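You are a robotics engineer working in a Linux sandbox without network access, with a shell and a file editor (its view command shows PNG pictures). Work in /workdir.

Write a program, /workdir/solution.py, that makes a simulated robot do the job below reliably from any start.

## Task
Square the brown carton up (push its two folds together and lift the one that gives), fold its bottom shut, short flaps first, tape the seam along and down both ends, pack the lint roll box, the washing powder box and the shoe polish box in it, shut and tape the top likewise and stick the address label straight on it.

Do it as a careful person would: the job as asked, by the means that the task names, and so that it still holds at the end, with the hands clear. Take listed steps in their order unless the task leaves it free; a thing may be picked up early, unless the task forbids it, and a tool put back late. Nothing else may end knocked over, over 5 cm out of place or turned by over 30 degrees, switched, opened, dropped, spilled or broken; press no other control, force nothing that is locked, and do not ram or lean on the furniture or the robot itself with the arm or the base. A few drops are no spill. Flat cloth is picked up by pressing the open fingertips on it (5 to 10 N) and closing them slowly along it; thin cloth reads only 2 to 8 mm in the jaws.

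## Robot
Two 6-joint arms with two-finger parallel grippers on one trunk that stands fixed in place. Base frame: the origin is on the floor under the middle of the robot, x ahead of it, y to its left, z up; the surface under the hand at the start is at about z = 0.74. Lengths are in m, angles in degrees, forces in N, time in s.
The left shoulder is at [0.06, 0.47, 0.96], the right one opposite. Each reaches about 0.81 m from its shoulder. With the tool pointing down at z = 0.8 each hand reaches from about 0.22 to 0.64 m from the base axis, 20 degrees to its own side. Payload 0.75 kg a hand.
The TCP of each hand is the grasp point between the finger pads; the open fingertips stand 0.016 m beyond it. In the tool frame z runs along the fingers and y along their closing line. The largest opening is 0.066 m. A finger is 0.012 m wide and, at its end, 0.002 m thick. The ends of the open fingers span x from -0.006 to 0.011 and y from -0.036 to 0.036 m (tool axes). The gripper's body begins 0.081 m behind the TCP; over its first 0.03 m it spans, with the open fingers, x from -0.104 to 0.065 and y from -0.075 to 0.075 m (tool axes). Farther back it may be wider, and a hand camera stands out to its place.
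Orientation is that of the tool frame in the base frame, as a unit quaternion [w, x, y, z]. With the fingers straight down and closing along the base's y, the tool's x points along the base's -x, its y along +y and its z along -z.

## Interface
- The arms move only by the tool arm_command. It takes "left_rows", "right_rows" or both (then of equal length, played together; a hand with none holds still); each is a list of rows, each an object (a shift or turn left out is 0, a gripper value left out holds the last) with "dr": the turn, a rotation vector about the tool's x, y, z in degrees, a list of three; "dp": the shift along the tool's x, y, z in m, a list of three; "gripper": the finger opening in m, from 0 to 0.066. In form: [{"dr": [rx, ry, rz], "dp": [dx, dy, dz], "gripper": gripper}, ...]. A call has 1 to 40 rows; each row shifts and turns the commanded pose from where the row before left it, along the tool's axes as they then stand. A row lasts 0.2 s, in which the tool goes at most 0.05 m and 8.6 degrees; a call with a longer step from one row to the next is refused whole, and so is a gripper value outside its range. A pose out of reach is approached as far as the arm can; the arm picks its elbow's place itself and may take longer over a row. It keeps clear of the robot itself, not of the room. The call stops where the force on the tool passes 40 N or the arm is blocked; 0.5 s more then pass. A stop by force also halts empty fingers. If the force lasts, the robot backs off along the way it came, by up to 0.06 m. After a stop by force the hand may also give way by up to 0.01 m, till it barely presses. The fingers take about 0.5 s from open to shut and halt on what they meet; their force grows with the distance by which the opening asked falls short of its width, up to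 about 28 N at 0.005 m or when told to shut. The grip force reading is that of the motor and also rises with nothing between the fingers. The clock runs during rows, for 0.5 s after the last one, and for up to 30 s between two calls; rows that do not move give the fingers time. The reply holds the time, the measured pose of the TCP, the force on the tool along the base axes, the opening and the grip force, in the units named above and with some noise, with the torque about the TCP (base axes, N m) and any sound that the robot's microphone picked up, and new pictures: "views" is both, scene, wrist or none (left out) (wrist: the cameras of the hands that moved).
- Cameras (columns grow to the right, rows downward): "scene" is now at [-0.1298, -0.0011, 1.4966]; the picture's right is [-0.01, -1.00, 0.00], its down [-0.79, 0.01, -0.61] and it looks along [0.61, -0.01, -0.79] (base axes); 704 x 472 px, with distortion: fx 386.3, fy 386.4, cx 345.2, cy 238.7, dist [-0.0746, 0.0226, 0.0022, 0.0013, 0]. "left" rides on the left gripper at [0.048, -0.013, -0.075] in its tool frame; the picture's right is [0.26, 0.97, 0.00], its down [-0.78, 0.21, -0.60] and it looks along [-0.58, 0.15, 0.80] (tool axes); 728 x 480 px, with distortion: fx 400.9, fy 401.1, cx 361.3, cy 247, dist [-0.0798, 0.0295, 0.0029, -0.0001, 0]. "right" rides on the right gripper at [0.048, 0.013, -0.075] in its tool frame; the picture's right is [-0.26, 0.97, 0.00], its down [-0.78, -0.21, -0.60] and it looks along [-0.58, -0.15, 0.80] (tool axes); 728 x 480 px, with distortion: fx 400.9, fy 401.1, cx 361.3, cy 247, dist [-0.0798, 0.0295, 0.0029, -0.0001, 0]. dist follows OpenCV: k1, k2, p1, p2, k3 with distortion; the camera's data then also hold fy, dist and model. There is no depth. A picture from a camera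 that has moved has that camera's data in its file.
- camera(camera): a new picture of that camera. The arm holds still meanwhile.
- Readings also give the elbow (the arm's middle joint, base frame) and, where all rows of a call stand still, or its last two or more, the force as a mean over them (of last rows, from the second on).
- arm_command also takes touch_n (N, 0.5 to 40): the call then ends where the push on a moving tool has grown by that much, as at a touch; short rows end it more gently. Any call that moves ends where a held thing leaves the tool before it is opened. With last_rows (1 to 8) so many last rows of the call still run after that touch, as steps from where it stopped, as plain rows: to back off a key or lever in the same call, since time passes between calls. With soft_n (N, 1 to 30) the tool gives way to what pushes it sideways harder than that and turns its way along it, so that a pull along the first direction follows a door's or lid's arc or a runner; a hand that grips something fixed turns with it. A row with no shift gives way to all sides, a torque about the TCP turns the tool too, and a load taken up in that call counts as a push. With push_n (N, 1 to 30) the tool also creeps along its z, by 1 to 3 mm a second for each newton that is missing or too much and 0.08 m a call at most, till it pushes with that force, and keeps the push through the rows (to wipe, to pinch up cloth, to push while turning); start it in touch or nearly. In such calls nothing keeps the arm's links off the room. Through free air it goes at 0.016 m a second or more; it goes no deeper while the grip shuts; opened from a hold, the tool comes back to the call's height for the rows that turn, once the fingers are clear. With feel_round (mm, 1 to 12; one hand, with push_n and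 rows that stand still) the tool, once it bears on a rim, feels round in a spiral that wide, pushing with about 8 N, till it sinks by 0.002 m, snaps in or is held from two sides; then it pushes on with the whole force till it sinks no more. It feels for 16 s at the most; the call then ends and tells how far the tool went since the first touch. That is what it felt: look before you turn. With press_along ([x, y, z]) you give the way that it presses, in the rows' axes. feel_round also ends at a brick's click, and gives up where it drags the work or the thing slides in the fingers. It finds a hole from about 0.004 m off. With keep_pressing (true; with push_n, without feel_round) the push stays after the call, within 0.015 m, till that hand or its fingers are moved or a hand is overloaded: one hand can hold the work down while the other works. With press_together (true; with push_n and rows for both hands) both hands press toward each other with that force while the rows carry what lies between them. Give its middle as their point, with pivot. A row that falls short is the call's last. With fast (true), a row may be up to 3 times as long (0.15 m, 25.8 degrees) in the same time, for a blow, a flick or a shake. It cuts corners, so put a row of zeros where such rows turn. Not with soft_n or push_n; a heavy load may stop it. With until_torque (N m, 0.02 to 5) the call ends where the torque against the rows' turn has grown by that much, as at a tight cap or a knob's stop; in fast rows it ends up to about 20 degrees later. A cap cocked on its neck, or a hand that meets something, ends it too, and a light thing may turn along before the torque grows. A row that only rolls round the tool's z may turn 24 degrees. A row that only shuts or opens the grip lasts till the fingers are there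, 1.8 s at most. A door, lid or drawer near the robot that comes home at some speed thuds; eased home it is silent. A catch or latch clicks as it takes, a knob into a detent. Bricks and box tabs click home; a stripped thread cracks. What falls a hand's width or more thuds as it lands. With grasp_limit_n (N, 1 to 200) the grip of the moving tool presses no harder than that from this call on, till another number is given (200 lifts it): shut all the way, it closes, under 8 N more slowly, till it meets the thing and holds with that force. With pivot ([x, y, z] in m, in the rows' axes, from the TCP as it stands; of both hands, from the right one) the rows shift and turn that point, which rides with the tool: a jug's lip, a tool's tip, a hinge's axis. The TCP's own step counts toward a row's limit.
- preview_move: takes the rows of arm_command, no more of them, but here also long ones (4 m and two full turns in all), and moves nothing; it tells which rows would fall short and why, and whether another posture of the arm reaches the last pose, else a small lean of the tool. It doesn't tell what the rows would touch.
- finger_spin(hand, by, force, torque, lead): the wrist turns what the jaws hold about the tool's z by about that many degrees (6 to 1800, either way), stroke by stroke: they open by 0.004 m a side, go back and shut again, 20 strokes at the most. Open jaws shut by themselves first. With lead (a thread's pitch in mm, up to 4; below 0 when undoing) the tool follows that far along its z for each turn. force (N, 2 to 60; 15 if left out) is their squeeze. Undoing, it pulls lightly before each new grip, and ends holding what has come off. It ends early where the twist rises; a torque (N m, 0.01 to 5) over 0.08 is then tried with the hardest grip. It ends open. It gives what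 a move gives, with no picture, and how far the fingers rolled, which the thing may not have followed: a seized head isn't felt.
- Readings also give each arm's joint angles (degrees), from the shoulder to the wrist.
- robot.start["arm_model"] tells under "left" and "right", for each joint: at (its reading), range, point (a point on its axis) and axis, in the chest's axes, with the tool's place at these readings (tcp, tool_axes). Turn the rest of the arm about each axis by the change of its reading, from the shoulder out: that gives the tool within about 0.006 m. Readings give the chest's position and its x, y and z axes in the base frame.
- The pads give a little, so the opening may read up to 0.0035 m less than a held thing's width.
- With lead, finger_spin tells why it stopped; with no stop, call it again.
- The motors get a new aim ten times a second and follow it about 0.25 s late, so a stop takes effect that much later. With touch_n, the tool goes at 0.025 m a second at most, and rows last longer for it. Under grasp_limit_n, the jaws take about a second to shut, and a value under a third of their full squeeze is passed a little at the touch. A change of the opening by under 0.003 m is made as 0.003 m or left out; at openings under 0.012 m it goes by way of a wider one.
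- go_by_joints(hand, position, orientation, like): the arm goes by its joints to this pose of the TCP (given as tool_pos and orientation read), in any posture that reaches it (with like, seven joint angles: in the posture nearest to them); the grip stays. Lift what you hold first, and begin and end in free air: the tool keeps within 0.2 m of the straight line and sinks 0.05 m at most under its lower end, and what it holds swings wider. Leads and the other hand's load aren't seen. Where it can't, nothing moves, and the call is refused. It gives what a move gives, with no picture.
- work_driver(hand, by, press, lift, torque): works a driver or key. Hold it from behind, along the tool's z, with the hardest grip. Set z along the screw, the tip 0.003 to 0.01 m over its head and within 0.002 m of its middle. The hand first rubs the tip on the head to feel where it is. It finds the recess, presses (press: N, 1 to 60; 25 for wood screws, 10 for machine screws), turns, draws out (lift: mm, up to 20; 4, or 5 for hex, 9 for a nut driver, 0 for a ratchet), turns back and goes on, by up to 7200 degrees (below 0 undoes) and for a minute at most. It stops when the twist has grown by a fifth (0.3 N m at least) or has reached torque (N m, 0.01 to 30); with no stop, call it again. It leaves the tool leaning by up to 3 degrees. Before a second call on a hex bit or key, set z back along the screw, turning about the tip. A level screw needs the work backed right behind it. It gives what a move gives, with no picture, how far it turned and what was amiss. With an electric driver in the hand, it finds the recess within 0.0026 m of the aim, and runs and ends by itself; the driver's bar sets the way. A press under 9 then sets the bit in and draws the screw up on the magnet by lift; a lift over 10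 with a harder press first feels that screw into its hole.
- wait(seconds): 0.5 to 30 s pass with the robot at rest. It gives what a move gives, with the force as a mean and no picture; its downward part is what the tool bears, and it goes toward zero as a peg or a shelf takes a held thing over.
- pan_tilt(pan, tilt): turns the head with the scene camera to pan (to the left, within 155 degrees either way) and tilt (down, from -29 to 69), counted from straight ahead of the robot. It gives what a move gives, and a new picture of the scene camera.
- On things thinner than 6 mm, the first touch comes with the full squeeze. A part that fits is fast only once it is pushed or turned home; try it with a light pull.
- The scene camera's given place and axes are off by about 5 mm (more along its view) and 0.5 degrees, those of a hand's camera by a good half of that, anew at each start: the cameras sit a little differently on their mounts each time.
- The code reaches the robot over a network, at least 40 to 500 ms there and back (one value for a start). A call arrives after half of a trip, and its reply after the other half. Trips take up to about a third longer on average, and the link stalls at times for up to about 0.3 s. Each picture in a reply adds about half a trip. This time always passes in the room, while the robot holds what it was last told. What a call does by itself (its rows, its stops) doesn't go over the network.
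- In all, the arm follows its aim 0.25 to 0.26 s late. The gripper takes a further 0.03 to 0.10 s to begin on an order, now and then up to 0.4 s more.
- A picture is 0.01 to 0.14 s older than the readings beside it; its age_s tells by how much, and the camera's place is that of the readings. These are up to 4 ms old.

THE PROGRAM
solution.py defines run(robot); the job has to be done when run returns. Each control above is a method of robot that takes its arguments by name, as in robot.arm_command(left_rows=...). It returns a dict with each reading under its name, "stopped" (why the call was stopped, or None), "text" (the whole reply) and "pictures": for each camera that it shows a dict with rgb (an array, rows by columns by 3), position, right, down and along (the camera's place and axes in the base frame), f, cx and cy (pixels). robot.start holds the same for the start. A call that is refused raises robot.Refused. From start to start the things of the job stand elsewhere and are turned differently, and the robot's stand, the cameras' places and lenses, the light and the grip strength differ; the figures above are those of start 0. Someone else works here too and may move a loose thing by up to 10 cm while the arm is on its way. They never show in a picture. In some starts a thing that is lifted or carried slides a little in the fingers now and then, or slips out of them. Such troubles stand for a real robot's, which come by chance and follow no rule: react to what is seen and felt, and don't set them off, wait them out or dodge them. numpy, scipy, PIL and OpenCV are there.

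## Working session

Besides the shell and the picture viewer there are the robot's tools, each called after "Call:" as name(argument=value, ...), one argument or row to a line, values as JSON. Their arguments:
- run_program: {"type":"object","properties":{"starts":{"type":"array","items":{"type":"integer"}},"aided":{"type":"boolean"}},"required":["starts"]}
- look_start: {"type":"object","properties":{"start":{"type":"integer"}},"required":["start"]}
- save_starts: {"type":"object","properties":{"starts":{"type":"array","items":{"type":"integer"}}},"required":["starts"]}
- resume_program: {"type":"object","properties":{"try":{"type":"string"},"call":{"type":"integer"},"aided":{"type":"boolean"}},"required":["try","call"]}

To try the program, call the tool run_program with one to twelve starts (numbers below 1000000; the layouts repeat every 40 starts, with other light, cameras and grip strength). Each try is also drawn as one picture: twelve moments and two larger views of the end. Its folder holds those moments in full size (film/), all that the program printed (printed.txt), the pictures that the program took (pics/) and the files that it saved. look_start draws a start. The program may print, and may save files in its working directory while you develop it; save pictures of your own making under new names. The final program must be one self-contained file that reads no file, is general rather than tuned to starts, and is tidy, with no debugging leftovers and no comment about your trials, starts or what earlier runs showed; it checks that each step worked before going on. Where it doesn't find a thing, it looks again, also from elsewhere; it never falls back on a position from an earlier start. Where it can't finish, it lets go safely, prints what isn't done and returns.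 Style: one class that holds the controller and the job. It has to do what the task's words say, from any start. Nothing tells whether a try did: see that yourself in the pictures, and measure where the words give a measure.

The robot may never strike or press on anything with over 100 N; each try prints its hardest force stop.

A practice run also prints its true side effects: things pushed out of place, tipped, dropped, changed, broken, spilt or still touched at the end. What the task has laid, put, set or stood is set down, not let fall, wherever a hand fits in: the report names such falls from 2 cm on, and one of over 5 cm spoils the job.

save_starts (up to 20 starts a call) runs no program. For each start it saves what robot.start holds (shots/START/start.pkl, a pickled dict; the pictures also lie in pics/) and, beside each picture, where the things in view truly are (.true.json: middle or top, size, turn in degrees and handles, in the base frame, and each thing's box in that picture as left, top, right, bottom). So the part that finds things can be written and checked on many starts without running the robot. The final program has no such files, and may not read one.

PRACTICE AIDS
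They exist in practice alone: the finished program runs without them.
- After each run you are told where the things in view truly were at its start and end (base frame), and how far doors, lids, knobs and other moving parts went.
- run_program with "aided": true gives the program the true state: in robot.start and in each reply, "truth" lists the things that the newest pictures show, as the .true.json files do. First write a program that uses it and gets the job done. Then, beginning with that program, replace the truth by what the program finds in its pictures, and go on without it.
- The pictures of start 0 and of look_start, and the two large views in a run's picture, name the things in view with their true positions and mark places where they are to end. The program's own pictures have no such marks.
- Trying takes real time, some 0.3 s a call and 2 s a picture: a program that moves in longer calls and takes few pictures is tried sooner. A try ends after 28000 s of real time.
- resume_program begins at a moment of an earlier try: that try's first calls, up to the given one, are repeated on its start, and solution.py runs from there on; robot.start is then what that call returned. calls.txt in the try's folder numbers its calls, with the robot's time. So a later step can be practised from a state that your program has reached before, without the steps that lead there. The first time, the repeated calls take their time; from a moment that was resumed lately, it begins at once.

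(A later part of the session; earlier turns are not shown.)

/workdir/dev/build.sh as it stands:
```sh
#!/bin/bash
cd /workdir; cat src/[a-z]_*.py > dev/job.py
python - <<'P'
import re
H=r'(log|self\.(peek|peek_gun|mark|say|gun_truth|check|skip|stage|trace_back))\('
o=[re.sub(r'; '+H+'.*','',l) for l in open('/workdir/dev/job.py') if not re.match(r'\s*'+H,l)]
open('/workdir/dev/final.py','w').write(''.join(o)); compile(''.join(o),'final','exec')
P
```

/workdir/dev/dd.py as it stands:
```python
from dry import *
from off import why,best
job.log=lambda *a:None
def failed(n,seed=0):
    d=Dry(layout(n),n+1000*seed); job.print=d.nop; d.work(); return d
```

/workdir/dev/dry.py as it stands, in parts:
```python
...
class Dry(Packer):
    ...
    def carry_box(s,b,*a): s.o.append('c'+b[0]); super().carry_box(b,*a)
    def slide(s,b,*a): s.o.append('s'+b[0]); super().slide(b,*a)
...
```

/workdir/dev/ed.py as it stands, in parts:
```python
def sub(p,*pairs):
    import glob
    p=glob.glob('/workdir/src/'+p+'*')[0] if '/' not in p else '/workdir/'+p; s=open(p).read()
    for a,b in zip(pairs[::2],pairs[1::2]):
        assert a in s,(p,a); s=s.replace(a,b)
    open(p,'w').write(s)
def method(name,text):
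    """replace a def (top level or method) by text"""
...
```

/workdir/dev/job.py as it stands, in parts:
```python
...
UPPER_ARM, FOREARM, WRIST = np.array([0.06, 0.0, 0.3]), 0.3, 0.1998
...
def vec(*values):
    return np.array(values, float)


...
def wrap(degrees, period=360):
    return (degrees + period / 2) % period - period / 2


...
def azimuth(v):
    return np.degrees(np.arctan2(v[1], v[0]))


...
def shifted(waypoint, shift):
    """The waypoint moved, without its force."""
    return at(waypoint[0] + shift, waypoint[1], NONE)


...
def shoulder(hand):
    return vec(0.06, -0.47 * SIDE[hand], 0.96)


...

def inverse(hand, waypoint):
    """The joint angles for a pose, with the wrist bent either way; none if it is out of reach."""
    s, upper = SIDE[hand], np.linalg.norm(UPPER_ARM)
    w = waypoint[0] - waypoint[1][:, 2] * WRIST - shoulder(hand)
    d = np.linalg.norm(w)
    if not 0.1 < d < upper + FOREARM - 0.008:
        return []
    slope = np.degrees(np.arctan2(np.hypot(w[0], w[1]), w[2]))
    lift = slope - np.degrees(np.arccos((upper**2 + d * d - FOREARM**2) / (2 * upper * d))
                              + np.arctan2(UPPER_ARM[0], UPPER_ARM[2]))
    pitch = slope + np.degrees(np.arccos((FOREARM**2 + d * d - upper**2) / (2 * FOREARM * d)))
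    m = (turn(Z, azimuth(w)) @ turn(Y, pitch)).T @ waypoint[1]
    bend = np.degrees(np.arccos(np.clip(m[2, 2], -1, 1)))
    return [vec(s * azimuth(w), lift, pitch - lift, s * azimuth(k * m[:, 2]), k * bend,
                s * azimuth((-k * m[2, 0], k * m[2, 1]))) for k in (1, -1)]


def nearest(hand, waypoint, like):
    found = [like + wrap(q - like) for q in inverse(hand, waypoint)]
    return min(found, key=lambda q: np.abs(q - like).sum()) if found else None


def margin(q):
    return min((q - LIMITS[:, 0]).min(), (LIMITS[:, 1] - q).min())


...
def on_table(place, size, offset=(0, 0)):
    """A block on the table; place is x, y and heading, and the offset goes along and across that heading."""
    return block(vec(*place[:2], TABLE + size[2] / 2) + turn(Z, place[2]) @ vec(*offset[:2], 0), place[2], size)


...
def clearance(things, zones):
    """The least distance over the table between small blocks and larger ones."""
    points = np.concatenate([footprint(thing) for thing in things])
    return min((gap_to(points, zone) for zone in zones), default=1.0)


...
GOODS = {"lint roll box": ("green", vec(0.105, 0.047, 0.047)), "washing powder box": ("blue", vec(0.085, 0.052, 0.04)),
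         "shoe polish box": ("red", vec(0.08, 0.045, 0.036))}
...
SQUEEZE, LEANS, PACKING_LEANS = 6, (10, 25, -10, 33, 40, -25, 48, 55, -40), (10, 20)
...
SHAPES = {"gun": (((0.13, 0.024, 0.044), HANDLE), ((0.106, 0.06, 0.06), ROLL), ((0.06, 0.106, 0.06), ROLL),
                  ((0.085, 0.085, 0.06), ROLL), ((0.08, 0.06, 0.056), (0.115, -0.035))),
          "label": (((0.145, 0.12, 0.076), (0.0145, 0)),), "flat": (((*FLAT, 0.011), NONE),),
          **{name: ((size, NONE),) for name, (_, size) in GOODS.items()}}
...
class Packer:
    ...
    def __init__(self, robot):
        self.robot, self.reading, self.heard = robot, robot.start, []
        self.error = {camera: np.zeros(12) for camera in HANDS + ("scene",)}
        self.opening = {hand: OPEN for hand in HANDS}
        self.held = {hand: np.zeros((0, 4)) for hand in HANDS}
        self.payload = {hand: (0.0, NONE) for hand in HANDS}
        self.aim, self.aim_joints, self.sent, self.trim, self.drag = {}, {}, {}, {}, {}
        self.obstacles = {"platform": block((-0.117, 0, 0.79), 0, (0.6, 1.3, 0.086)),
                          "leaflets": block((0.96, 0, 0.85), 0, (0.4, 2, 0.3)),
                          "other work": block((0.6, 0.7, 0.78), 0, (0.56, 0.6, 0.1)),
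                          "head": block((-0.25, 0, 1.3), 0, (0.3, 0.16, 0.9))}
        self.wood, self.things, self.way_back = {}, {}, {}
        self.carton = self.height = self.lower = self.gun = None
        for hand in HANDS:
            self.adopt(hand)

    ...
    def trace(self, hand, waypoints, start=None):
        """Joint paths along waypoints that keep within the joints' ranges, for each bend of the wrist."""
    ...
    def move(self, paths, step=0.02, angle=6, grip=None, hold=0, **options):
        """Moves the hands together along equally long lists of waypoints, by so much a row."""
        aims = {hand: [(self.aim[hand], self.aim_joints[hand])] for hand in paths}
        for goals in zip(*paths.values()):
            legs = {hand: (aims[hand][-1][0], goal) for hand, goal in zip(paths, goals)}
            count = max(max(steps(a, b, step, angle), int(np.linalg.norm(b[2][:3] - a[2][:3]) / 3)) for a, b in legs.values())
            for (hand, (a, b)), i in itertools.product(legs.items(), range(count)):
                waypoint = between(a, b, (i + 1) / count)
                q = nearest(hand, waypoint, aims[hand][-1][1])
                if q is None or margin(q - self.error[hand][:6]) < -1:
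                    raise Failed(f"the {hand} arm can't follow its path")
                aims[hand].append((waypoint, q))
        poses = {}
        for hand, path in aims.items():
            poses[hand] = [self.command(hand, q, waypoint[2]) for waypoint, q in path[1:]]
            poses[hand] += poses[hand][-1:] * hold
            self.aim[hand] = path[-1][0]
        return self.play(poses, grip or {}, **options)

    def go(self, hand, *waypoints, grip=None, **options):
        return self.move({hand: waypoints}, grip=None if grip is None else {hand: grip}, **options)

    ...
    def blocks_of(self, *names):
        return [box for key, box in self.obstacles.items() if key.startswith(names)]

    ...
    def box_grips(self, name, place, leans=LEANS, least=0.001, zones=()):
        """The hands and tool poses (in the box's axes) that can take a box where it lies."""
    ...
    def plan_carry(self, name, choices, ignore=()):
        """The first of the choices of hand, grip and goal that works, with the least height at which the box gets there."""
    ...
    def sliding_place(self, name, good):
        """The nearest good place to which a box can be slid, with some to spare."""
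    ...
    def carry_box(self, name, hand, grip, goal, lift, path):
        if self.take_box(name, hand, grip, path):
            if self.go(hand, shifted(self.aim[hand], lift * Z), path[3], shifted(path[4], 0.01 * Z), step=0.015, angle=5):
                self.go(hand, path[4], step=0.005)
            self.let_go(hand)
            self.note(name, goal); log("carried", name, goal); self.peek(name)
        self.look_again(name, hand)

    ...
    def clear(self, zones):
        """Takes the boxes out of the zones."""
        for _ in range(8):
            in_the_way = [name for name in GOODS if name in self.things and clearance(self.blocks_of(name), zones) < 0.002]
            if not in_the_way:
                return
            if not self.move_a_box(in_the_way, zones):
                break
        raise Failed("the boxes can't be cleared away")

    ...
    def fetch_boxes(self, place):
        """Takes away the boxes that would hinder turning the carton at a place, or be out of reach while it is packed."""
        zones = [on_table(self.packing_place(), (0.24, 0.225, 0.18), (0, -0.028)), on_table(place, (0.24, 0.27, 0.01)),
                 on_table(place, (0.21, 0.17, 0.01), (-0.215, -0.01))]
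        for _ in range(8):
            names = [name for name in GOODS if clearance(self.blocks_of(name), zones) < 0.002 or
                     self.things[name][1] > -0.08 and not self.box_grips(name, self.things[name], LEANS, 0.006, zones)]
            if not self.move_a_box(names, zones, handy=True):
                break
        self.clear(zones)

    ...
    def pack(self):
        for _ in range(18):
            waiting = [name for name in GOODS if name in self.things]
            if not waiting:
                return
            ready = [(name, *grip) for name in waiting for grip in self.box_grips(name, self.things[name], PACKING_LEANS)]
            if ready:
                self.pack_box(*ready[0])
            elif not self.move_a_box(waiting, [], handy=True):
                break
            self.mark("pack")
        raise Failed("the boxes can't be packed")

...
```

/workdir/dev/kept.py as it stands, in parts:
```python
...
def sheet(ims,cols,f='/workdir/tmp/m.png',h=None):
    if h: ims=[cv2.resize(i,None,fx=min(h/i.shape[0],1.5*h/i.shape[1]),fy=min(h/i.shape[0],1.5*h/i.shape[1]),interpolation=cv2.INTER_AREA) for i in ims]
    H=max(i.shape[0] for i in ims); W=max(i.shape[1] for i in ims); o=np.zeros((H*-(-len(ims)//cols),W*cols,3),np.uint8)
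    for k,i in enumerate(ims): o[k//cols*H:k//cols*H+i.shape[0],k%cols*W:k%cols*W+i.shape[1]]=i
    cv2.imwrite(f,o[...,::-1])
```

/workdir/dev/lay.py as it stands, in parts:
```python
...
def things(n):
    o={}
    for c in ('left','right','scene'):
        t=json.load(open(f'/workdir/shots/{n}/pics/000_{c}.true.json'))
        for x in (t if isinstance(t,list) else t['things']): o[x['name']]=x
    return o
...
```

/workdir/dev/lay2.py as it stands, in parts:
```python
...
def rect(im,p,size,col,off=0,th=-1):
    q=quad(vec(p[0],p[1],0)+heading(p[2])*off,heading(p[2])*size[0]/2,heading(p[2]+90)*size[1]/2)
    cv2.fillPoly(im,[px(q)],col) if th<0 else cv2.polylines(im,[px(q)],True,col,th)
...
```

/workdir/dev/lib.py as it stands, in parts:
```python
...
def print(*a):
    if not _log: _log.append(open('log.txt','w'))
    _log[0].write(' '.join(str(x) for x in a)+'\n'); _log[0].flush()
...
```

```bash
cd /workdir && cat src/i_tape.py src/k_label.py
```

```text
    # Taping

    def gun_path(self, place, slip=0.0):
        """Waypoints that take the lying gun by its handle and raise it about its nose, so that it swings down in the jaws."""
        nose = vec(*place[:2], TABLE + 0.029) + turn(Z, place[2]) @ (GRIP + 0.215 * X)

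        def raised(angle, side, yaw, slew):
            axes = turn(Z, place[2] + slew * angle / 56)
            return at(nose + axes @ vec(-cos(angle), 0, sin(angle)) * (0.215 - slip), axes @ turn(Z, yaw)
                      @ turn(X, side * (1 - angle / 56)) @ turn(Y, 15 - 0.35 * angle) @ DOWN @ turn(Z, 180), NONE)

        arcs = [[raised(angle, *(way * vec(*choice))) for angle in (0, 14, 28, 42, 56)]
                for choice in ((0, 0, 0), (0, 0, 12), (3, 2, 14), (6, 3, 16)) for way in (1, -1)]
        back = -0.04 * heading(place[2])
        return self.easiest("right", [[shifted(arc[0], 0.08 * Z), *arc, shifted(arc[-1], 0.12 * Z + back)] for arc in arcs], 0.3)

    def hold_gun(self, pose):
        self.gun = vec(*pose)
        origin, axes = gun_in_hand(self.gun)
        self.held["right"], self.payload["right"] = placed(GUN_SPHERES, (origin, axes)), (4.0, origin + axes @ vec(0.02, -0.01, 0))

    def dangling(self, pitch):
        """The waypoint at which the gun hangs beside the carton, in line with the seam."""
        return at(vec(0.45, -0.45, 1.1), sloping(heading(self.carton[2] - 90), pitch), NONE)

    def measure_gun(self):
        """Finds how the gun sits in the jaws; false if it isn't there."""
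        place, axes, _ = self.pose("right")

        def model(p):
            origin, turned = gun_in_hand(p)
            return gun_shape(place + axes @ origin, axes @ turned)

        views = [self.look(head=(-15, 45)), self.look("left")]
        views[1]["arms"][0] = self.spheres("left", self.joints("left"), OPEN + 0.02)
        pose, quality = max((fit(views, model, (self.gun[0] + swing, 0, 0, self.gun[3], 0), (5, 3, 3, 0.008, 0.003), "gun")
                             for swing in (0, -8, 8)), key=lambda found: found[1])
        log("gun", pose, quality); self.gun_truth()
        if quality > 0.2:
            self.hold_gun(pose)
        return quality > 0.2

    def take_gun(self):
        for _ in range(4):
            self.approach("right", self.gun_path(self.things["gun"]), 0.055)
            if self.refine("gun", "right", "scene"):
                path = self.gun_path(self.things["gun"])
                if not self.trace("right", [self.aim["right"], *path], self.aim_joints["right"]):
                    self.approach("right", path)
                self.go("right", shifted(path[1], 0.04 * Z))
                self.settle("right")
                self.pinch("right", path[1:2])
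                self.hold_gun((15, 0, 0, 0, 0))
                if self.go("right", *path[2:], step=0.015) and self.width("right") > 0.015:
                    self.forget("gun")
                    return self.approach("right", [self.dangling(90), self.dangling(-12)])
                self.gun = None
                self.let_go("right", 0.055)
            self.rest("right")
            place = self.find_gun(self.look(head=(-20, 48)))
            if place is not None:
                self.note("gun", place)
        raise Failed("the tape gun can't be picked up")

    def aim_gun(self):
        """Lets the gun swing in the eased jaws to where the arm can lead it along the whole seam, and brings it to the far end."""
        pitch = 54
        for _ in range(3):
            self.go("right", self.dangling(55))
            self.set_grip("right", 0, 16)
            for tilt in (-12, pitch, 40):
                self.go("right", self.dangling(tilt), angle=3, hold=2)
            self.set_grip("right", 0)
            self.hold_gun((53, 0, 0, -0.014, 0))
            self.go("right", shifted(self.rolling(-0.16, 0.035, 0), -0.03 * self.rim()[2]), hold=2)
            if not self.measure_gun():
                raise Failed("the tape gun is not in the hand")
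            if abs(self.gun[0] - 53) < 7:
                return
            pitch += np.clip(self.gun[0] - 53, -12, 12)
        raise Failed("the gun doesn't swing into line")

    def put_gun_back(self):
        place = self.things["gun"]
        path = self.gun_path(place, self.gun[3])[::-1]
        self.go("right", self.dangling(40), self.dangling(90))
        self.hold_gun((22, *self.gun[1:]))
        self.approach("right", path)
        self.go("right", *path[1:-1], step=0.012, hold=1); self.peek('red tape gun')
        self.let_go("right", 0.055, 0.09 * Z)
        self.note("gun", place)
        self.gun = None

    def rolling(self, s, z, lean, push=0.0, press=0.0):
        """The waypoint with the roller's axis at s along the seam and z over it, and the gun leaning back.

        A push along the seam turns the gun a little in the jaws."""
        middle, along, right = self.rim()
        origin, axes = gun_in_hand(self.gun + vec(0, np.clip(np.interp(lean, (0, 20), (2, 0)) - 1.5 * push, -8, 8), 0, 0, 0))
        return at(middle + s * along + z * Z, frame(heading(self.carton[2] + 90), x=along * sin(lean) - Z * cos(lean)) @ axes.T,
                  origin + axes @ ROLLER, push * along - press * Z)

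    def roll(self, *stages):
        """Runs the roller through stages; true if tape was heard to come off the roll."""
        self.heard.clear()
        self.go("right", *(self.rolling(*stage) for stage in stages), step=0.008, angle=3, hold=1)
        self.peek_gun()
        return "rip" in "".join(self.heard)

    def roller_lead(self):
        """How far the roller has run ahead of its aim, as it does when it loses what it bears on."""
        origin, axes = gun_in_hand(self.gun)
        roller = origin + axes @ ROLLER
        lead = self.point("right", roller) - self.aim["right"][0] - self.aim["right"][1] @ roller
        log("lead", lead @ self.rim()[1], lead[2])
        return lead

    def steadying(self):
        """Waypoints on which the left hand holds the carton down beside the seam."""
        middle, along, right = self.rim()
        hold = at(middle + 0.04 * along - 0.055 * right, sloping(heading(self.carton[2] + 124), 42), vec(0.011, 0, 0.016), -19 * Z)
        return [shifted(hold, 0.04 * Z), shifted(hold, NONE), hold]

    def tape_far_end(self):
        """Sticks the tape's end to the far wall and rolls it up over the edge."""
        wall, along = -LONG - ROLLER_RADIUS, self.rim()[1]
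        self.roll((-0.16, TAIL, 18))
        self.settle("right")
        for push in (4.8, 5.4, 6.6):
            self.roll((wall - 0.005, TAIL, 18), (wall, TAIL, 18, push))
            wall += np.clip(self.roller_lead() @ along, -0.008, 0.008)
            if self.roll((wall, TAIL, 18, push), (wall, -0.016, 18, push), (wall, -0.009, 18, 3.6)):
                break
        else:
            raise Failed("the tape doesn't take on the far end")
        on_wall = self.roller_lead()
        for z in (0.006, 0.012, 0.018, 0.024):
            self.roll((wall, z, 18, 3.2))
            if (self.roller_lead() - on_wall) @ along > 0.013:
                break
        for s, rise in ((-0.088, 0.01), (-0.08, 0.016), (-0.072, 0.024)):
            self.roll((s - 0.006, z + rise, 18), (s, ON_TOP, 18, 0.5, 1), (s, ON_TOP, 18, 0.5, 8))
            lead = self.roller_lead()
            if min(lead @ along, lead[2]) > -0.01:
                return
            self.roll((wall, z + rise, 18))
        raise Failed("the roller doesn't get onto the carton")

    def tape_near_end(self):
        """Rolls the tape over the near edge and down the wall, and tips the gun so that its blade cuts it."""
        wall, sink = LONG + ROLLER_RADIUS, np.clip(self.roller_lead()[2], -0.012, 0.004)
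        below, tail = sink - 0.028, sink + TAIL - 0.002
        for s in wall + np.arange(-1, 4) * 0.008:
            self.roll((s, ON_TOP + sink, -46, 0, 5))
            if self.roller_lead()[2] < -0.007:
                break
        lean = next((lean for lean in (-67, -65, -63, -61) if any(self.room("right", path, ignore=["carton"]).min() > 0.01 for path in self.trace(
            "right", [self.rolling(s + 0.014, below, lean), self.rolling(wall, tail, lean, -4.8)]))), -59)
        self.roll((s + 0.014, sink - 0.008, -50), (s + 0.014, below, lean))
        self.roll((wall, below, lean, -4.8))
        self.roll((wall, tail, lean, -4.8))
        self.roll((wall + 0.05, tail + 0.006, -32))
        self.go("right", *(self.rolling(*stage) for stage in ((wall + 0.05, 0.04, -32), (0, 0.07, 0), (-0.17, 0.04, 5))))

    def lay_tape(self):
        """Lays one strip up the far end, along the seam and down the near end."""
        self.carton_stayed(0.03)
        self.roll((-0.16, 0.03, 15))
        self.measure_gun()
        self.tape_far_end()
        self.roll((-0.035, ON_TOP, 18, 0.5, 8.5)); self.mark("half")
        self.measure_gun()
        self.lift_off("left", 0.04)
        path = self.steadying()
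        self.approach("left", path, 0)
        self.go("left", *path[1:], step=0.008)
        self.roll((0, ON_TOP, 4, 0.5, 8.5), (0.04, ON_TOP, -13, 0.5, 8), (0.08, ON_TOP, -33, 0.5, 7), (0.105, ON_TOP, -45, 0.5, 6.5)); self.mark("edge")
        self.tape_near_end()
        self.lift_off("left")

    def tape_share(self, view, first, last, offsets):
        """The share of a line along the seam or down an end where tape shows, against the bare card on both sides."""
        right = self.rim()[2]

        def tint(offset):
            return sample(view["colour"], project(view, np.linspace(first, last, 20) + offset * right))[:, :2].sum(1)

        return np.mean(np.max([tint(offset) for offset in offsets], 0) - np.median([tint(-0.058), tint(0.058)]) > 0.18)

    def taped(self):
        """Whether the flaps stay shut and tape shows all along the seam and down both ends."""
        self.rest(*HANDS)
        view, fits = self.look(), []
        for angle in (90, 50):
            self.carton[6:] = angle
            fits.append(self.fit_carton(view, search=not fits or fits[0][1] < 0.25))
        self.carton = best_fit(fits, -1)
        self.find_carton()
        if self.carton[6] < 90:
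            return False
        (middle, along, _), near, out = self.rim(), self.look(), heading(self.carton[2] + 165)
        self.approach("right", [at(middle - LONG * along + 0.1 * out + 0.01 * Z, frame(-0.2 * out - Z, x=out))], OPEN)
        shares = [self.tape_share(near, middle - 0.104 * along, middle + 0.104 * along, [offset]) for offset in (-0.005, 0.005)]
        shares += [self.tape_share(view, edge - 0.008 * Z, edge - 0.036 * Z, (-0.015, 0, 0.015))
                   for view, edge in ((near, middle + LONG * along), (self.look("right"), middle - LONG * along))]
        log("tape", np.array(shares))
        return min(shares) > 0.85

    def tape(self):
        for attempt in range(3):
            if attempt:
                if np.any(np.abs(self.carton[:3] - self.shutting_place()) > (0.025, 0.025, 6)):
                    self.lift_across(self.shutting_place())
                    self.find_carton()
                self.hold_shut()
            self.take_gun()
            self.aim_gun(); self.mark("ready")
            self.lay_tape()
            self.put_gun_back()
            if self.taped():
                return
        raise Failed("the tape doesn't cover the seam and both ends")

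    # The label

    def at_label(self, middle, yaw, hold, lift=0.0, back=0.0, pitch=None):
        """The waypoint that pinches the free end of a label; hold is the hand's skew, pitch and spin."""
        way = heading(yaw + hold[0])
        return at(middle - 0.04 * heading(yaw) + lift * Z - back * way, sloping(way, pitch or hold[1]) @ turn(Z, hold[2]))

    def peeling(self, hold):
        place = self.things["label"]
        return [self.at_label(vec(*place[:2], TABLE + LABEL_HEIGHT), place[2], hold, *stage)
                for stage in ((0.05, 0.03), (0.006, 0.03), (0, 0), (0.05, -0.005), (0.12, 0))]

    def label_place(self):
        """Where the label belongs: along the seam, toward its left."""
        middle, _, right = self.rim()
        return middle - 0.026 * right, self.carton[2] + 180

    def laying(self, hold, slip=NONE):
        """Waypoints that set the label's drooping end on the carton and unroll the rest from there."""
        middle, yaw = self.label_place()
        middle = middle - turn(Z, yaw) @ vec(0.04 + slip[0], slip[1], 0) + 0.04 * heading(yaw - slip[2])
        return [self.at_label(middle, yaw - slip[2], hold, *stage) for stage in (
            (0.11, -0.013, 12), (0.07, -0.013, 12), (0.043, -0.013, 12), (0.03, -0.007, 18), (0.018, -0.002, 24), (0.008, 0, 26))]

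    def take_label(self):
        """Peels the label off its feeder by the free end, and tells how the hand holds it."""
        for _ in range(3):
            self.locate("label")
            holds = [(skew, pitch, spin) for skew in (0, -20, 20, -40, 40) for pitch in (18, 28, 38) for spin in (90, -90)]
            hold = next((hold for hold in holds if self.workable("left", self.peeling(hold), 0.008, ignore=["label"], opening=0.035)
                         and self.workable("left", self.laying(hold), ignore=["carton"])), None)
            if hold is None:
                raise Failed("the label is out of reach")
            self.approach("left", self.peeling(hold), 0.035)
            if self.refine("label", "left", "scene"):
                path = self.peeling(hold)
                self.go("left", path[1])
                self.settle("left")
                self.pinch("left", path[2:3])
                self.go("left", *path[3:], step=0.006)
                self.held["left"] = rod(0.05 * Z, 0.085 * Z, 0.05, 2)
                return hold
        raise Failed("the label doesn't stay in its place")

    def label_slip(self, hold):
        """How far the held label lies along and across from where it was pinched, and how it is turned."""
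        tip, yaw = self.point("left"), azimuth(self.pose("left")[1][:, 2]) - hold[0]
        self.held["left"] = np.zeros((0, 4))
        views, slip = [self.look()], (0, 0, 0, 16)
        for spread in ((0.008, 0.012, 12, 3), (0.004, 0.004, 4, 3)):
            slip, quality = fit(views, hanging_label(tip, yaw), slip, spread, "white")
        log("label slip", slip, quality); self.say("address label")
        if quality < 0.15:
            raise Failed("the label is not in the fingers")
        return slip[:3]

    def dabbing(self, middle, yaw, stations):
        """Waypoints that press the right fingertips on the label at stations along it; wiping would drag the carton."""
        spots = [at(middle + s * heading(yaw), sloping(heading(yaw + 170), 60), vec(0.011, 0, 0.016), -6 * Z) for s in stations]
        return [shifted(spots[0], 0.05 * Z)] + [waypoint for spot in spots for waypoint in (
            shifted(spot, 0.01 * Z), shifted(spot, NONE), spot, spot, shifted(spot, 0.012 * Z))]

    def label_on_carton(self):
        """The middle and heading of the label on the carton."""
        middle, yaw = self.label_place()
        view, model = self.look(), lambda p: label_model(p, middle[2] - TABLE)
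        place = best_fit([fit([view], model, (*middle[:2], yaw + twist), (0.02, 0.02, 10), "white") for twist in (0, -12, 12)], 0.3)
        log("label", place, middle, yaw); self.say("address label")
        if place is None:
            raise Failed("the label is not on the carton")
        return vec(*place[:2], middle[2]), place[2]

    def stick_label(self):
        hold = self.take_label()
        self.go("left", self.get_ready(lambda: {"left": self.laying(hold)}, None)["left"][1])
        self.settle("left"); self.mark("over")
        path = self.laying(hold, self.label_slip(hold))
        self.go("left", path[1])
        self.settle("left")
        self.go("left", *path[2:], step=0.005, hold=1)
        path = self.dabbing(*self.label_place(), [0.025])
        self.approach("right", path, 0.035)
        self.go("right", *path[1:-1], step=0.008)
        self.set_grip("left", 0.012)
        self.shift("left", -0.06 * self.aim["left"][1][:, 2] * (1, 1, 0.3), step=0.005)
        self.go("right", path[-1], path[0])
        self.find_carton()
        for opening in (0.056, 0.018):
            path = self.dabbing(*self.label_on_carton(), np.linspace(0.052, -0.052, 10))
            self.approach("right", path, opening)
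            self.settle("right")
            self.go("right", *path[1:], path[0], step=0.01)
            self.find_carton()
        middle, yaw = self.label_on_carton()
        if abs(wrap(yaw - self.carton[2], 180)) > 5 or np.any(np.abs((middle - self.rim()[0]) @ turn(Z, yaw))[:2] + LABEL / 2 > (LONG, SHORT)):
            raise Failed("the label sits askew")
```

```bash
cd /workdir/dev && ./build.sh && export OMP_NUM_THREADS=1 && cat > /tmp/t23.py <<'E'
import sys; sys.path.insert(0,'/workdir/dev')
from dd import *
np.set_printoptions(precision=3,suppress=True,linewidth=200)
old=Dry.carry_box
def cb(s,name,hand,grip,goal,lift,path):
    print(name,hand,s.things[name],goal,lift)
    for p in s.trace(hand,path): print(p[::2].round())
    try: old(s,name,hand,grip,goal,lift,path)
    except Failed: print('q',s.aim_joints[hand]); raise
Dry.carry_box=cb
d=failed(23); print(d.o)
E
python /tmp/t23.py | tail -40; cat lay2.py | head -30; cat ed.py
```

```text
washing powder box left [ 0.578  0.074 -1.   ] [  0.395   0.2   -27.207] 0.06699999999999993
[[ 43.  58.  43. -19.  62.  48.]
 [ 43.  63.  45. -20.  55.  51.]
 [ 43.  59.  44. -19.  60.  49.]
 [ 43.  48.  60. -19.  54.  47.]
 [ 43.  36.  83. -20.  41.  45.]
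 [ 43.  27. 100. -20.  32.  40.]
 [ 42.  18. 115. -19.  24.  34.]
 [ 42.  17. 122. -22.  17.  34.]
 [ 42.  25. 123. -37.  10.  50.]
 [ 42.  17. 122. -22.  17.  34.]]
[[  43.   58.   43.  161.  -62. -132.]
 [  43.   63.   45.  160.  -55. -129.]
 [  43.   59.   44.  161.  -60. -131.]
 [  43.   48.   60.  161.  -54. -133.]
 [  43.   36.   83.  160.  -41. -135.]
 [  43.   27.  100.  160.  -32. -140.]
 [  42.   18.  115.  161.  -24. -146.]
 [  42.   17.  122.  158.  -17. -146.]
 [  42.   25.  123.  143.  -10. -130.]
 [  42.   17.  122.  158.  -17. -146.]]
shoe polish box left [ 0.456  0.028 42.67 ] [  0.275   0.22  -34.513] 0.06000000000000004
[[ 45.  63.  31.  10.  87.  87.]
 [ 45.  67.  34.  10.  80.  86.]
 [ 45.  63.  31.  10.  87.  87.]
 [ 45.  47.  61.  10.  75.  68.]
 [ 45.  37.  80.   9.  69.  50.]
 [ 46.  29.  96.   7.  64.  34.]
 [ 47.  21. 110.   4.  59.  19.]
 [ 48.  21. 117.   3.  52.  11.]
 [ 48.  21. 117.   3.  52.  11.]]
q [45.242 67.611 32.376 10.139 80.423 86.793]
['sf', 'cw', 'ss', 'ss', 'ss', 'cs', "FAIL the left arm can't follow its path move<go<carry_box<carry_box<cb<move_a_box<fetch_boxes<turn_over"]
from kept import *
def layout(n):
    T={t['name']:t for t in json.load(open(f'/workdir/shots/{n}/pics/000_scene.true.json'))['things']}
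    t=T['brown carton inside']; c=vec(*t['top'][:2],0)+turn(Z,t['yaw'])@vec(.075,.045,0); L={'flat':vec(c[0],c[1],wrap(t['yaw']+180))}
    if 'red tape gun' in T: t=T['red tape gun']; L['gun']=vec(*t['centre'][:2],t['yaw'])
    else: L['gun']=vec(.42,-.5,10)
    for b in list(GOODS)+['address label']: t=T[b]; L[b.replace('address ','')]=vec(*t['centre'][:2],wrap(t['yaw']+90,180))
    return L
S=300
def px(p): return np.round(np.stack([(0.42-p[...,1])*S,(0.75-p[...,0])*S],-1)).astype(np.int32)
def rect(im,p,size,col,off=0,th=-1):
    q=quad(vec(p[0],p[1],0)+heading(p[2])*off,heading(p[2])*size[0]/2,heading(p[2]+90)*size[1]/2)
    cv2.fillPoly(im,[px(q)],col) if th<0 else cv2.polylines(im,[px(q)],True,col,th)
def plot(L,n):
    im=np.full((int(.6*S),int(1.02*S),3),235,np.uint8); im[-1]=0; im[:,-1]=0
    cv2.line(im,tuple(px(vec(.222,.5))),tuple(px(vec(.222,-.7))),(150,150,150))
    rect(im,L['flat'],FLAT,(200,160,110)); rect(im,L['label'],(.12,.118),(60,60,80),.026); rect(im,L['label'],LABEL,(255,255,255))
    for f in gun_model(L['gun'])[0]: cv2.fillPoly(im,[px(f)],(230,120,0))
    for b,col in zip(GOODS,((0,170,0),(0,80,255),(220,0,0))): rect(im,L[b],GOODS[b][1],col)
    cv2.putText(im,str(n),(3,15),0,.5,(0,0,0)); return im
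if __name__=='__main__':
    ims=[]
    for n in range(40):
        L=layout(n); im=plot(L,n); rect(im,(.36,-.08,150),(.227,.157),(0,0,0),th=1); ims.append(im)
    sheet(ims,6)
    A=np.array([[*layout(n)['gun'],*layout(n)['label']] for n in range(40)]); print(A.min(0),A.max(0),np.median(A,0))
def sub(p,*pairs):
    import glob
    p=glob.glob('/workdir/src/'+p+'*')[0] if '/' not in p else '/workdir/'+p; s=open(p).read()
    for a,b in zip(pairs[::2],pairs[1::2]):
        assert a in s,(p,a); s=s.replace(a,b)
    open(p,'w').write(s)
def method(name,text):
    """replace a def (top level or method) by text"""
    import glob,re
    for p in glob.glob('/workdir/src/*.py'):
        s=open(p).read(); m=re.search(r'^( *)def '+name+r'\(',s,re.M)
        if not m or len(m.group(1))>4: continue
        e=re.search(r'\n\n+(?= {0,%d}\S)'%len(m.group(1)),s[m.start():]); end=m.start()+e.start()+1 if e else len(s)
        open(p,'w').write(s[:m.start()]+text.strip('\n')+'\n'+s[end:] if text else s[:m.start()].rstrip('\n')+'\n'+s[end:]); return
    raise KeyError(name)
```

```bash
cd /workdir/dev && python - <<'E'
from ed import *
sub('f_','self.go(hand, shifted(self.aim[hand], lift * Z), path[3], shifted(path[4], 0.01 * Z), step=0.015, angle=5)','self.go(hand, *path[2:4], shifted(path[4], 0.01 * Z), step=0.015, angle=5)')
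E
./build.sh && export OMP_NUM_THREADS=1 && cat > /tmp/t23.py <<'E'
import sys; sys.path.insert(0,'/workdir/dev')
from dd import *
import lay2
np.set_printoptions(precision=3,suppress=True,linewidth=200)
lay2.S=500
ims=[]
def pl(s,t,zones=()):
    im=np.full((int(.6*500),int(1.02*500),3),235,np.uint8); im[-1]=0; im[:,-1]=0
    for k,b in s.obstacles.items():
        if k.split()[0] in('platform','head','leaflets'): continue
        col={'lint':(0,170,0),'washing':(0,80,255),'shoe':(220,0,0),'gun':(230,120,0),'label':(60,60,80)}.get(k.split()[0],(200,160,110))
        rect(im,(*b[0][:2],azimuth(b[1][:,0])),b[2]*2,col)
    for b in zones: rect(im,(*b[0][:2],azimuth(b[1][:,0])),b[2]*2,(0,0,0),th=1)
    cv2.putText(im,t,(3,15),0,.5,(0,0,0)); ims.append(im)
old=Dry.move_a_box
def mb(s,names,zones,handy=False):
    pl(s,inspect.currentframe().f_back.f_code.co_name+str([n[0] for n in names]),zones); r=old(s,names,zones,handy); print(s.o[-1:],r,{n[0]:s.things[n] for n in names}); return r
Dry.move_a_box=mb
for n in sys.argv[1:]:
    d=failed(int(n)); print(d.o)
sheet(ims[:12],3)
E
python /tmp/t23.py 15| tail -40
```

```text
['cs'] True {'w': array([ 0.545, -0.139, 85.   ]), 's': array([ 0.574, -0.279, 54.983])}
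['cw'] True {'w': array([ 0.609, -0.139, 21.298])}
['sl'] True {'l': array([ 0.506, -0.009, 45.752])}
['sl'] True {'l': array([ 0.527, -0.046, 45.107])}
['sl'] True {'l': array([ 0.514, -0.006, 45.792])}
['sl'] True {'l': array([ 0.523, -0.046, 46.902])}
['sl'] True {'l': array([ 0.516, -0.004, 47.683])}
['sl'] True {'l': array([ 0.48 , -0.005, 48.096])}
['sl'] True {'l': array([ 0.506, -0.033, 48.559])}
['sl'] True {'l': array([ 0.541, -0.051, 50.073])}
['Psr'] False {'l': array([ 0.541, -0.051, 50.073])}
['cs', 'cw', 'sl', 'sl', 'sl', 'sl', 'sl', 'sl', 'sl', 'sl', 'Pwr', 'Psr', "FAIL the boxes can't be packed pack<fill"]
```

View /workdir/tmp/m.png

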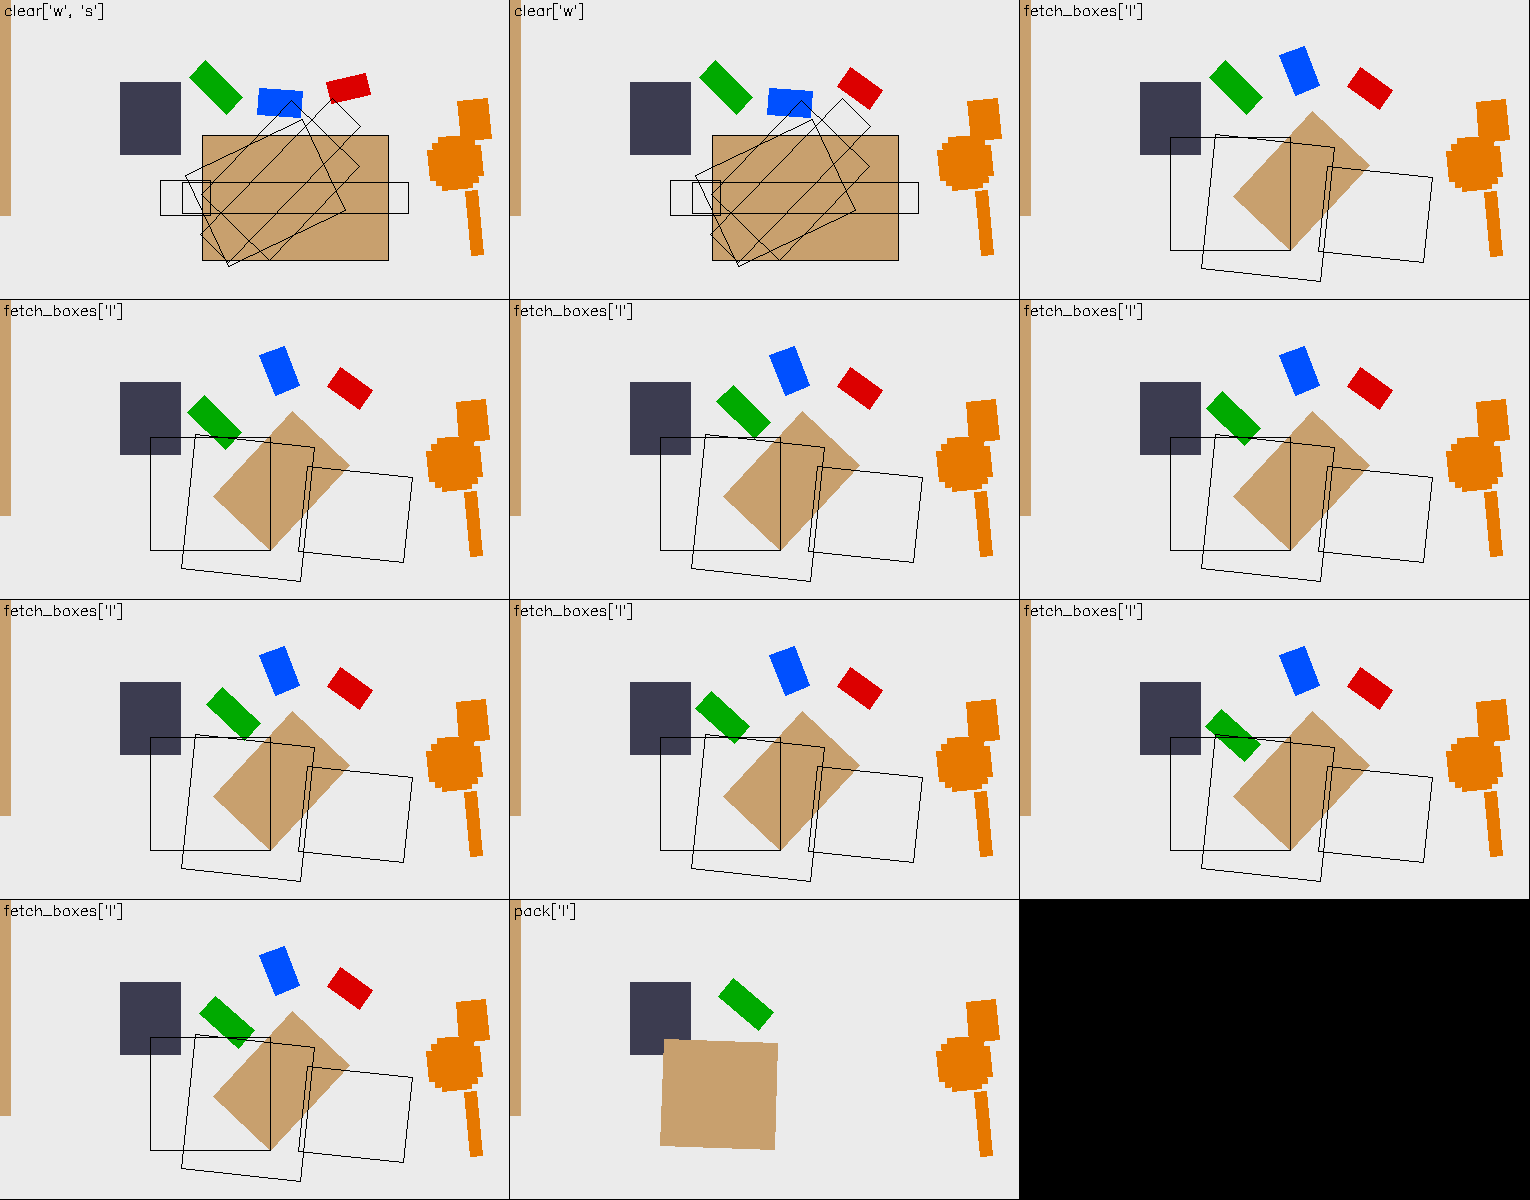

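```bash
cd /workdir/dev && python - <<'E'
from ed import *
method('parking','''
    def parking(self, name, zones, leans):
        """Choices that bring a box to a free place outside the zones, the nearest first, where one of the leans (if any) can take it."""
        start, size = self.things[name], GOODS[name][1]
        grips = self.box_grips(name, start)
        others = self.blocks_of(*(set(SHAPES) - {name}), "carton", "other work")
        spots = [vec(x, y) for x in np.arange(0.275, 0.66, 0.015) for y in np.arange(-0.38, 0.37, 0.02)]
        spots.sort(key=lambda spot: np.linalg.norm(spot - start[:2]) + (abs(spot[1]) < 0.13) + 0.2 * (spot[1] < -0.35))
        for spot, hand, twist in itertools.product(spots, {hand: None for hand, _ in grips}, (0, 40, -40)):
            outward = spot - shoulder(hand)[:2]
            goal = vec(*spot, 0.7 * azimuth(outward) + twist)
            box = [on_table(goal, size)]
            if (np.linalg.norm(outward) < (0.6 if leans == PACKING_LEANS else 0.7) and clearance(box, zones) > 0.012
                    and clearance(box, others) > 0.025 and (not leans or self.box_grips(name, goal, leans, 0.008, zones))):
                yield from ((hand, grip, goal + 180 * Z * (grip[1][0, 0] > 0)) for owner, grip in grips if owner == hand)
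''')
method('move_a_box','''
    def move_a_box(self, names, zones, *demands):
        """Parks one of the boxes, meeting the first demand on the leans that can be met, or else slides one; false if nothing works."""
        names = sorted(names, key=lambda name: self.things[name][1])
        for leans, name in itertools.product(demands, names):
            plan = self.plan_carry(name, self.parking(name, zones, leans))
            if plan:
                self.carry_box(name, *plan)
                return True
        for leans, name in itertools.product((PACKING_LEANS, LEANS) if demands[0] else (LEANS, None), names):
            goal = self.sliding_place(name, lambda place: self.box_grips(name, place, leans) if leans else
                                      clearance([on_table(place, GOODS[name][1])], zones) > 0)
            if goal is not None:
                self.slide(name, goal)
                return True
        return False
''')
sub('f_','self.move_a_box(in_the_way, zones)','self.move_a_box(in_the_way, zones, None)')
sub('j_','self.move_a_box(names, zones, handy=True)','self.move_a_box(names, zones, PACKING_LEANS, LEANS)','self.move_a_box(waiting, [], handy=True)','self.move_a_box(waiting, [], PACKING_LEANS)')
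E
./build.sh && export OMP_NUM_THREADS=1 && time python dry.py 1 | sort -n
```

```text
0: sl cl Pll Psr sw Pwr 
1: sf sl cl Pll Psr sw Pwr 
2: cs sf cl cw Pll Psr cw Pwr 
3: cs sf sl sl cl Pll Psr sw Pwr 
4: cs cw cl sf cl Pll Pwr Psr 
5: cs cw cl cl Pll Pwr Psr 
6: sf sl Pll cs Psr cw Pwr 
7: cw cl Pwr Psr cl Plr 
8: sf sl cl Pll cw Pwr ss Psr 
9: cs sf cw cl Pll Pwl Psr 
10: cw cl sf sf Pwr Psr cl Pll 
11: sf sl Pll Pwl Psr [pack_box.l.label-3]
12: cs sf sw sw sw sw cw Pll Pwl Psr 
13: cs cw sl Pll FAIL the left arm can't follow its path move<go<shift<pack_box<pack_box<pack<fill 
14: cs cw sl cl Pll Pwr Psr 
15: cs cw Pwr Psr sl Plr 
16: cl sf Pll cs Psr cw Pwr 
17: cw cl sf cl ss Pll Pwr cs cs Psl 
18: cs sf sl cl Pll Pwr Psr 
19: cs sf cl Pll Psr cw Pwr 
20: cs sf cw sl sw cw cw Pll Pwl Psr 
21: cs cw sf sl cl Pll Pwr Psr 
22: cs sf sl cl Pll Psr sw Pwr 
23: sf cw ss ss ss ss cs Pll Pwl Psl 
24: sl cl sw cw Pll Pwl Psr 
25: cl ss cs Pll Pwr Psl 
26: cs sw cw Pll Pwl Psr 
27: sf sl cl Psr cw Pwr FAIL the boxes can't be packed pack<fill 
28: cs sf sw cw Pll Pwl Psr 
29: cl sf cl Pll cs Psr cw Pwl 
30: cw sf ss cs sl Pll Pwl Psl 
31: sf sw cw Pll Pwl Psr 
32: sf Pwr cs Psr sl FAIL the right arm can't follow its path move<slide<slide<move_a_box<pack<fill 
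33: sf cw Pll Pwl Psl 
34: cs sf cl Pll Psr sw Pwr 
35: Pll cs Psr sw Pwr 
36: cl Pll Psr cw Pwr 
37: cs sf Pll Psr cw Pwl 
38: cs sf sw cw Pll Pwl Psr 
39: cs cw cl sf cl Pll Pwr Psr 
real	4m31.417s
user	8m49.452s
sys	0m0.126s
```

```bash
cd /workdir/dev && python - <<'E'
from ed import *
sub('a_','''def inverse(hand, waypoint):
    """The joint angles for a pose, with the wrist bent either way; none if it is out of reach."""''','''def inverse(hand, waypoint, spare=0.008):
    """The joint angles for a pose, with the wrist bent either way; none if it leaves less reach to spare."""''',
'''    if not 0.1 < d < upper + FOREARM - 0.008:
        return []
''','''    if not 0.1 < d < upper + FOREARM - spare:
        return []
    d = min(d, upper + FOREARM - 0.004)
''','''def nearest(hand, waypoint, like):
    found = [like + wrap(q - like) for q in inverse(hand, waypoint)]''','''def nearest(hand, waypoint, like, spare=0.008):
    found = [like + wrap(q - like) for q in inverse(hand, waypoint, spare)]''')
sub('d_','''q = nearest(hand, waypoint, aims[hand][-1][1])
                if q is None or margin(q - self.error[hand][:6]) < -1:''','''q = nearest(hand, waypoint, aims[hand][-1][1], -0.008)
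                if q is None or margin(q - self.error[hand][:6]) < -3:''')
E
./build.sh && export OMP_NUM_THREADS=1 && sed -i 's/d=failed(int(n))/d=failed(*map(int,n.split(",")))/; s/^sheet(ims\[:12\],3)/sheet(ims[:9],3)/' /tmp/t23.py && cp /tmp/t23.py boxes.py && python boxes.py 27,1
```

```text
Traceback (most recent call last):
  File "/workdir/dev/boxes.py", line 20, in <module>
    d=failed(*map(int,n.split(","))); print(d.o)
  File "/workdir/dev/dd.py", line 5, in failed
    d=Dry(layout(n),n+1000*seed); job.print=d.nop; d.work(); return d
                                                   ~~~~~~^^
  File "/workdir/dev/job.py", line 2133, in work
    steps_left[0][1]()
    ~~~~~~~~~~~~~~~~^^
  File "/workdir/dev/job.py", line 1876, in turn_over
    self.fetch_boxes(goal); self.mark("fetched")
    ~~~~~~~~~~~~~~~~^^^^^^
  File "/workdir/dev/job.py", line 1870, in fetch_boxes
    if not self.move_a_box(names, zones, PACKING_LEANS, LEANS):
           ~~~~~~~~~~~~~~~^^^^^^^^^^^^^^^^^^^^^^^^^^^^^^^^^^^^
TypeError: mb() takes from 3 to 4 positional arguments but 5 were given
```

View /workdir/tmp/m.png

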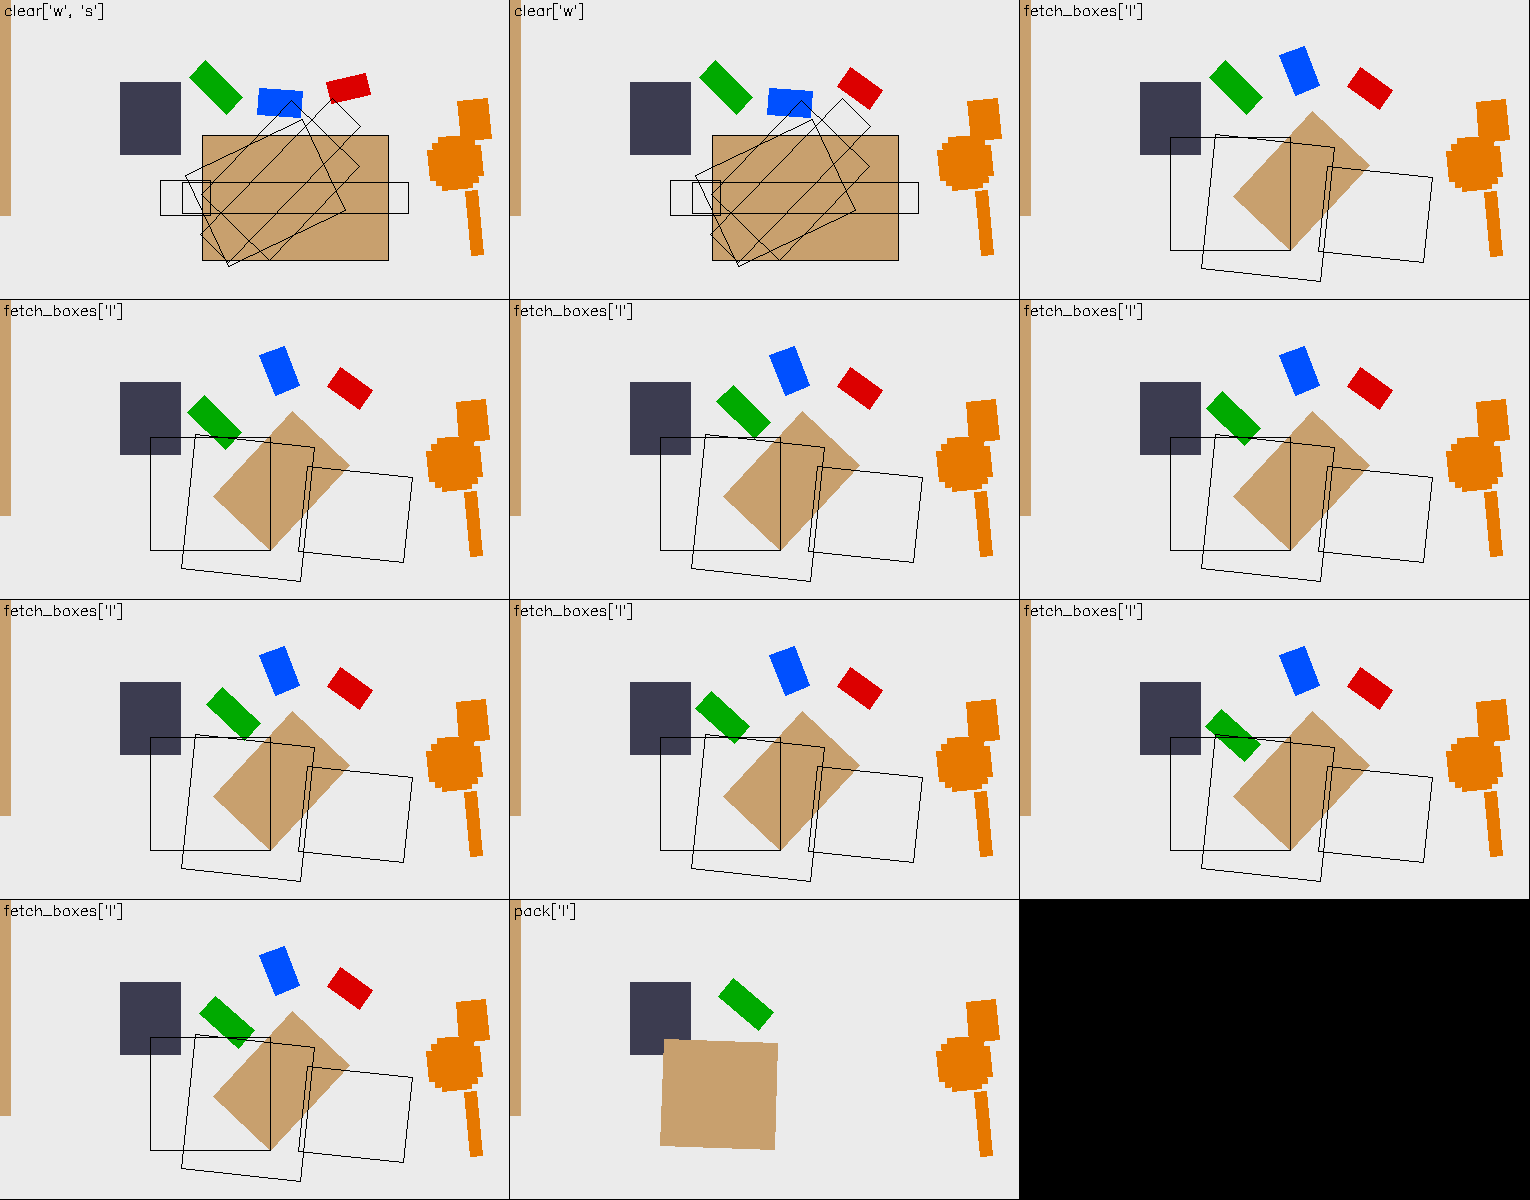

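```bash
cd /workdir/dev && export OMP_NUM_THREADS=1 && sed -i 's/handy=False/*handy/; s/zones,handy)/zones,*handy)/; s/lay2.S=500/lay2.S=300/; s/\*500/*300/g' boxes.py && python boxes.py 27,1
```

```text
['sl'] True {'l': array([  0.532,  -0.003, -76.993])}
['cl'] True {'l': array([  0.592,   0.04 , -27.023])}
['cl'] False {}
['cw'] True {'l': array([  0.592,   0.04 , -27.023]), 'w': array([ 0.605, -0.218, 18.129])}
['Pwr'] False {'l': array([  0.592,   0.04 , -27.023])}
['sf', 'sl', 'cl', 'Psr', 'cw', 'Pwr', "FAIL the boxes can't be packed pack<fill"]
```

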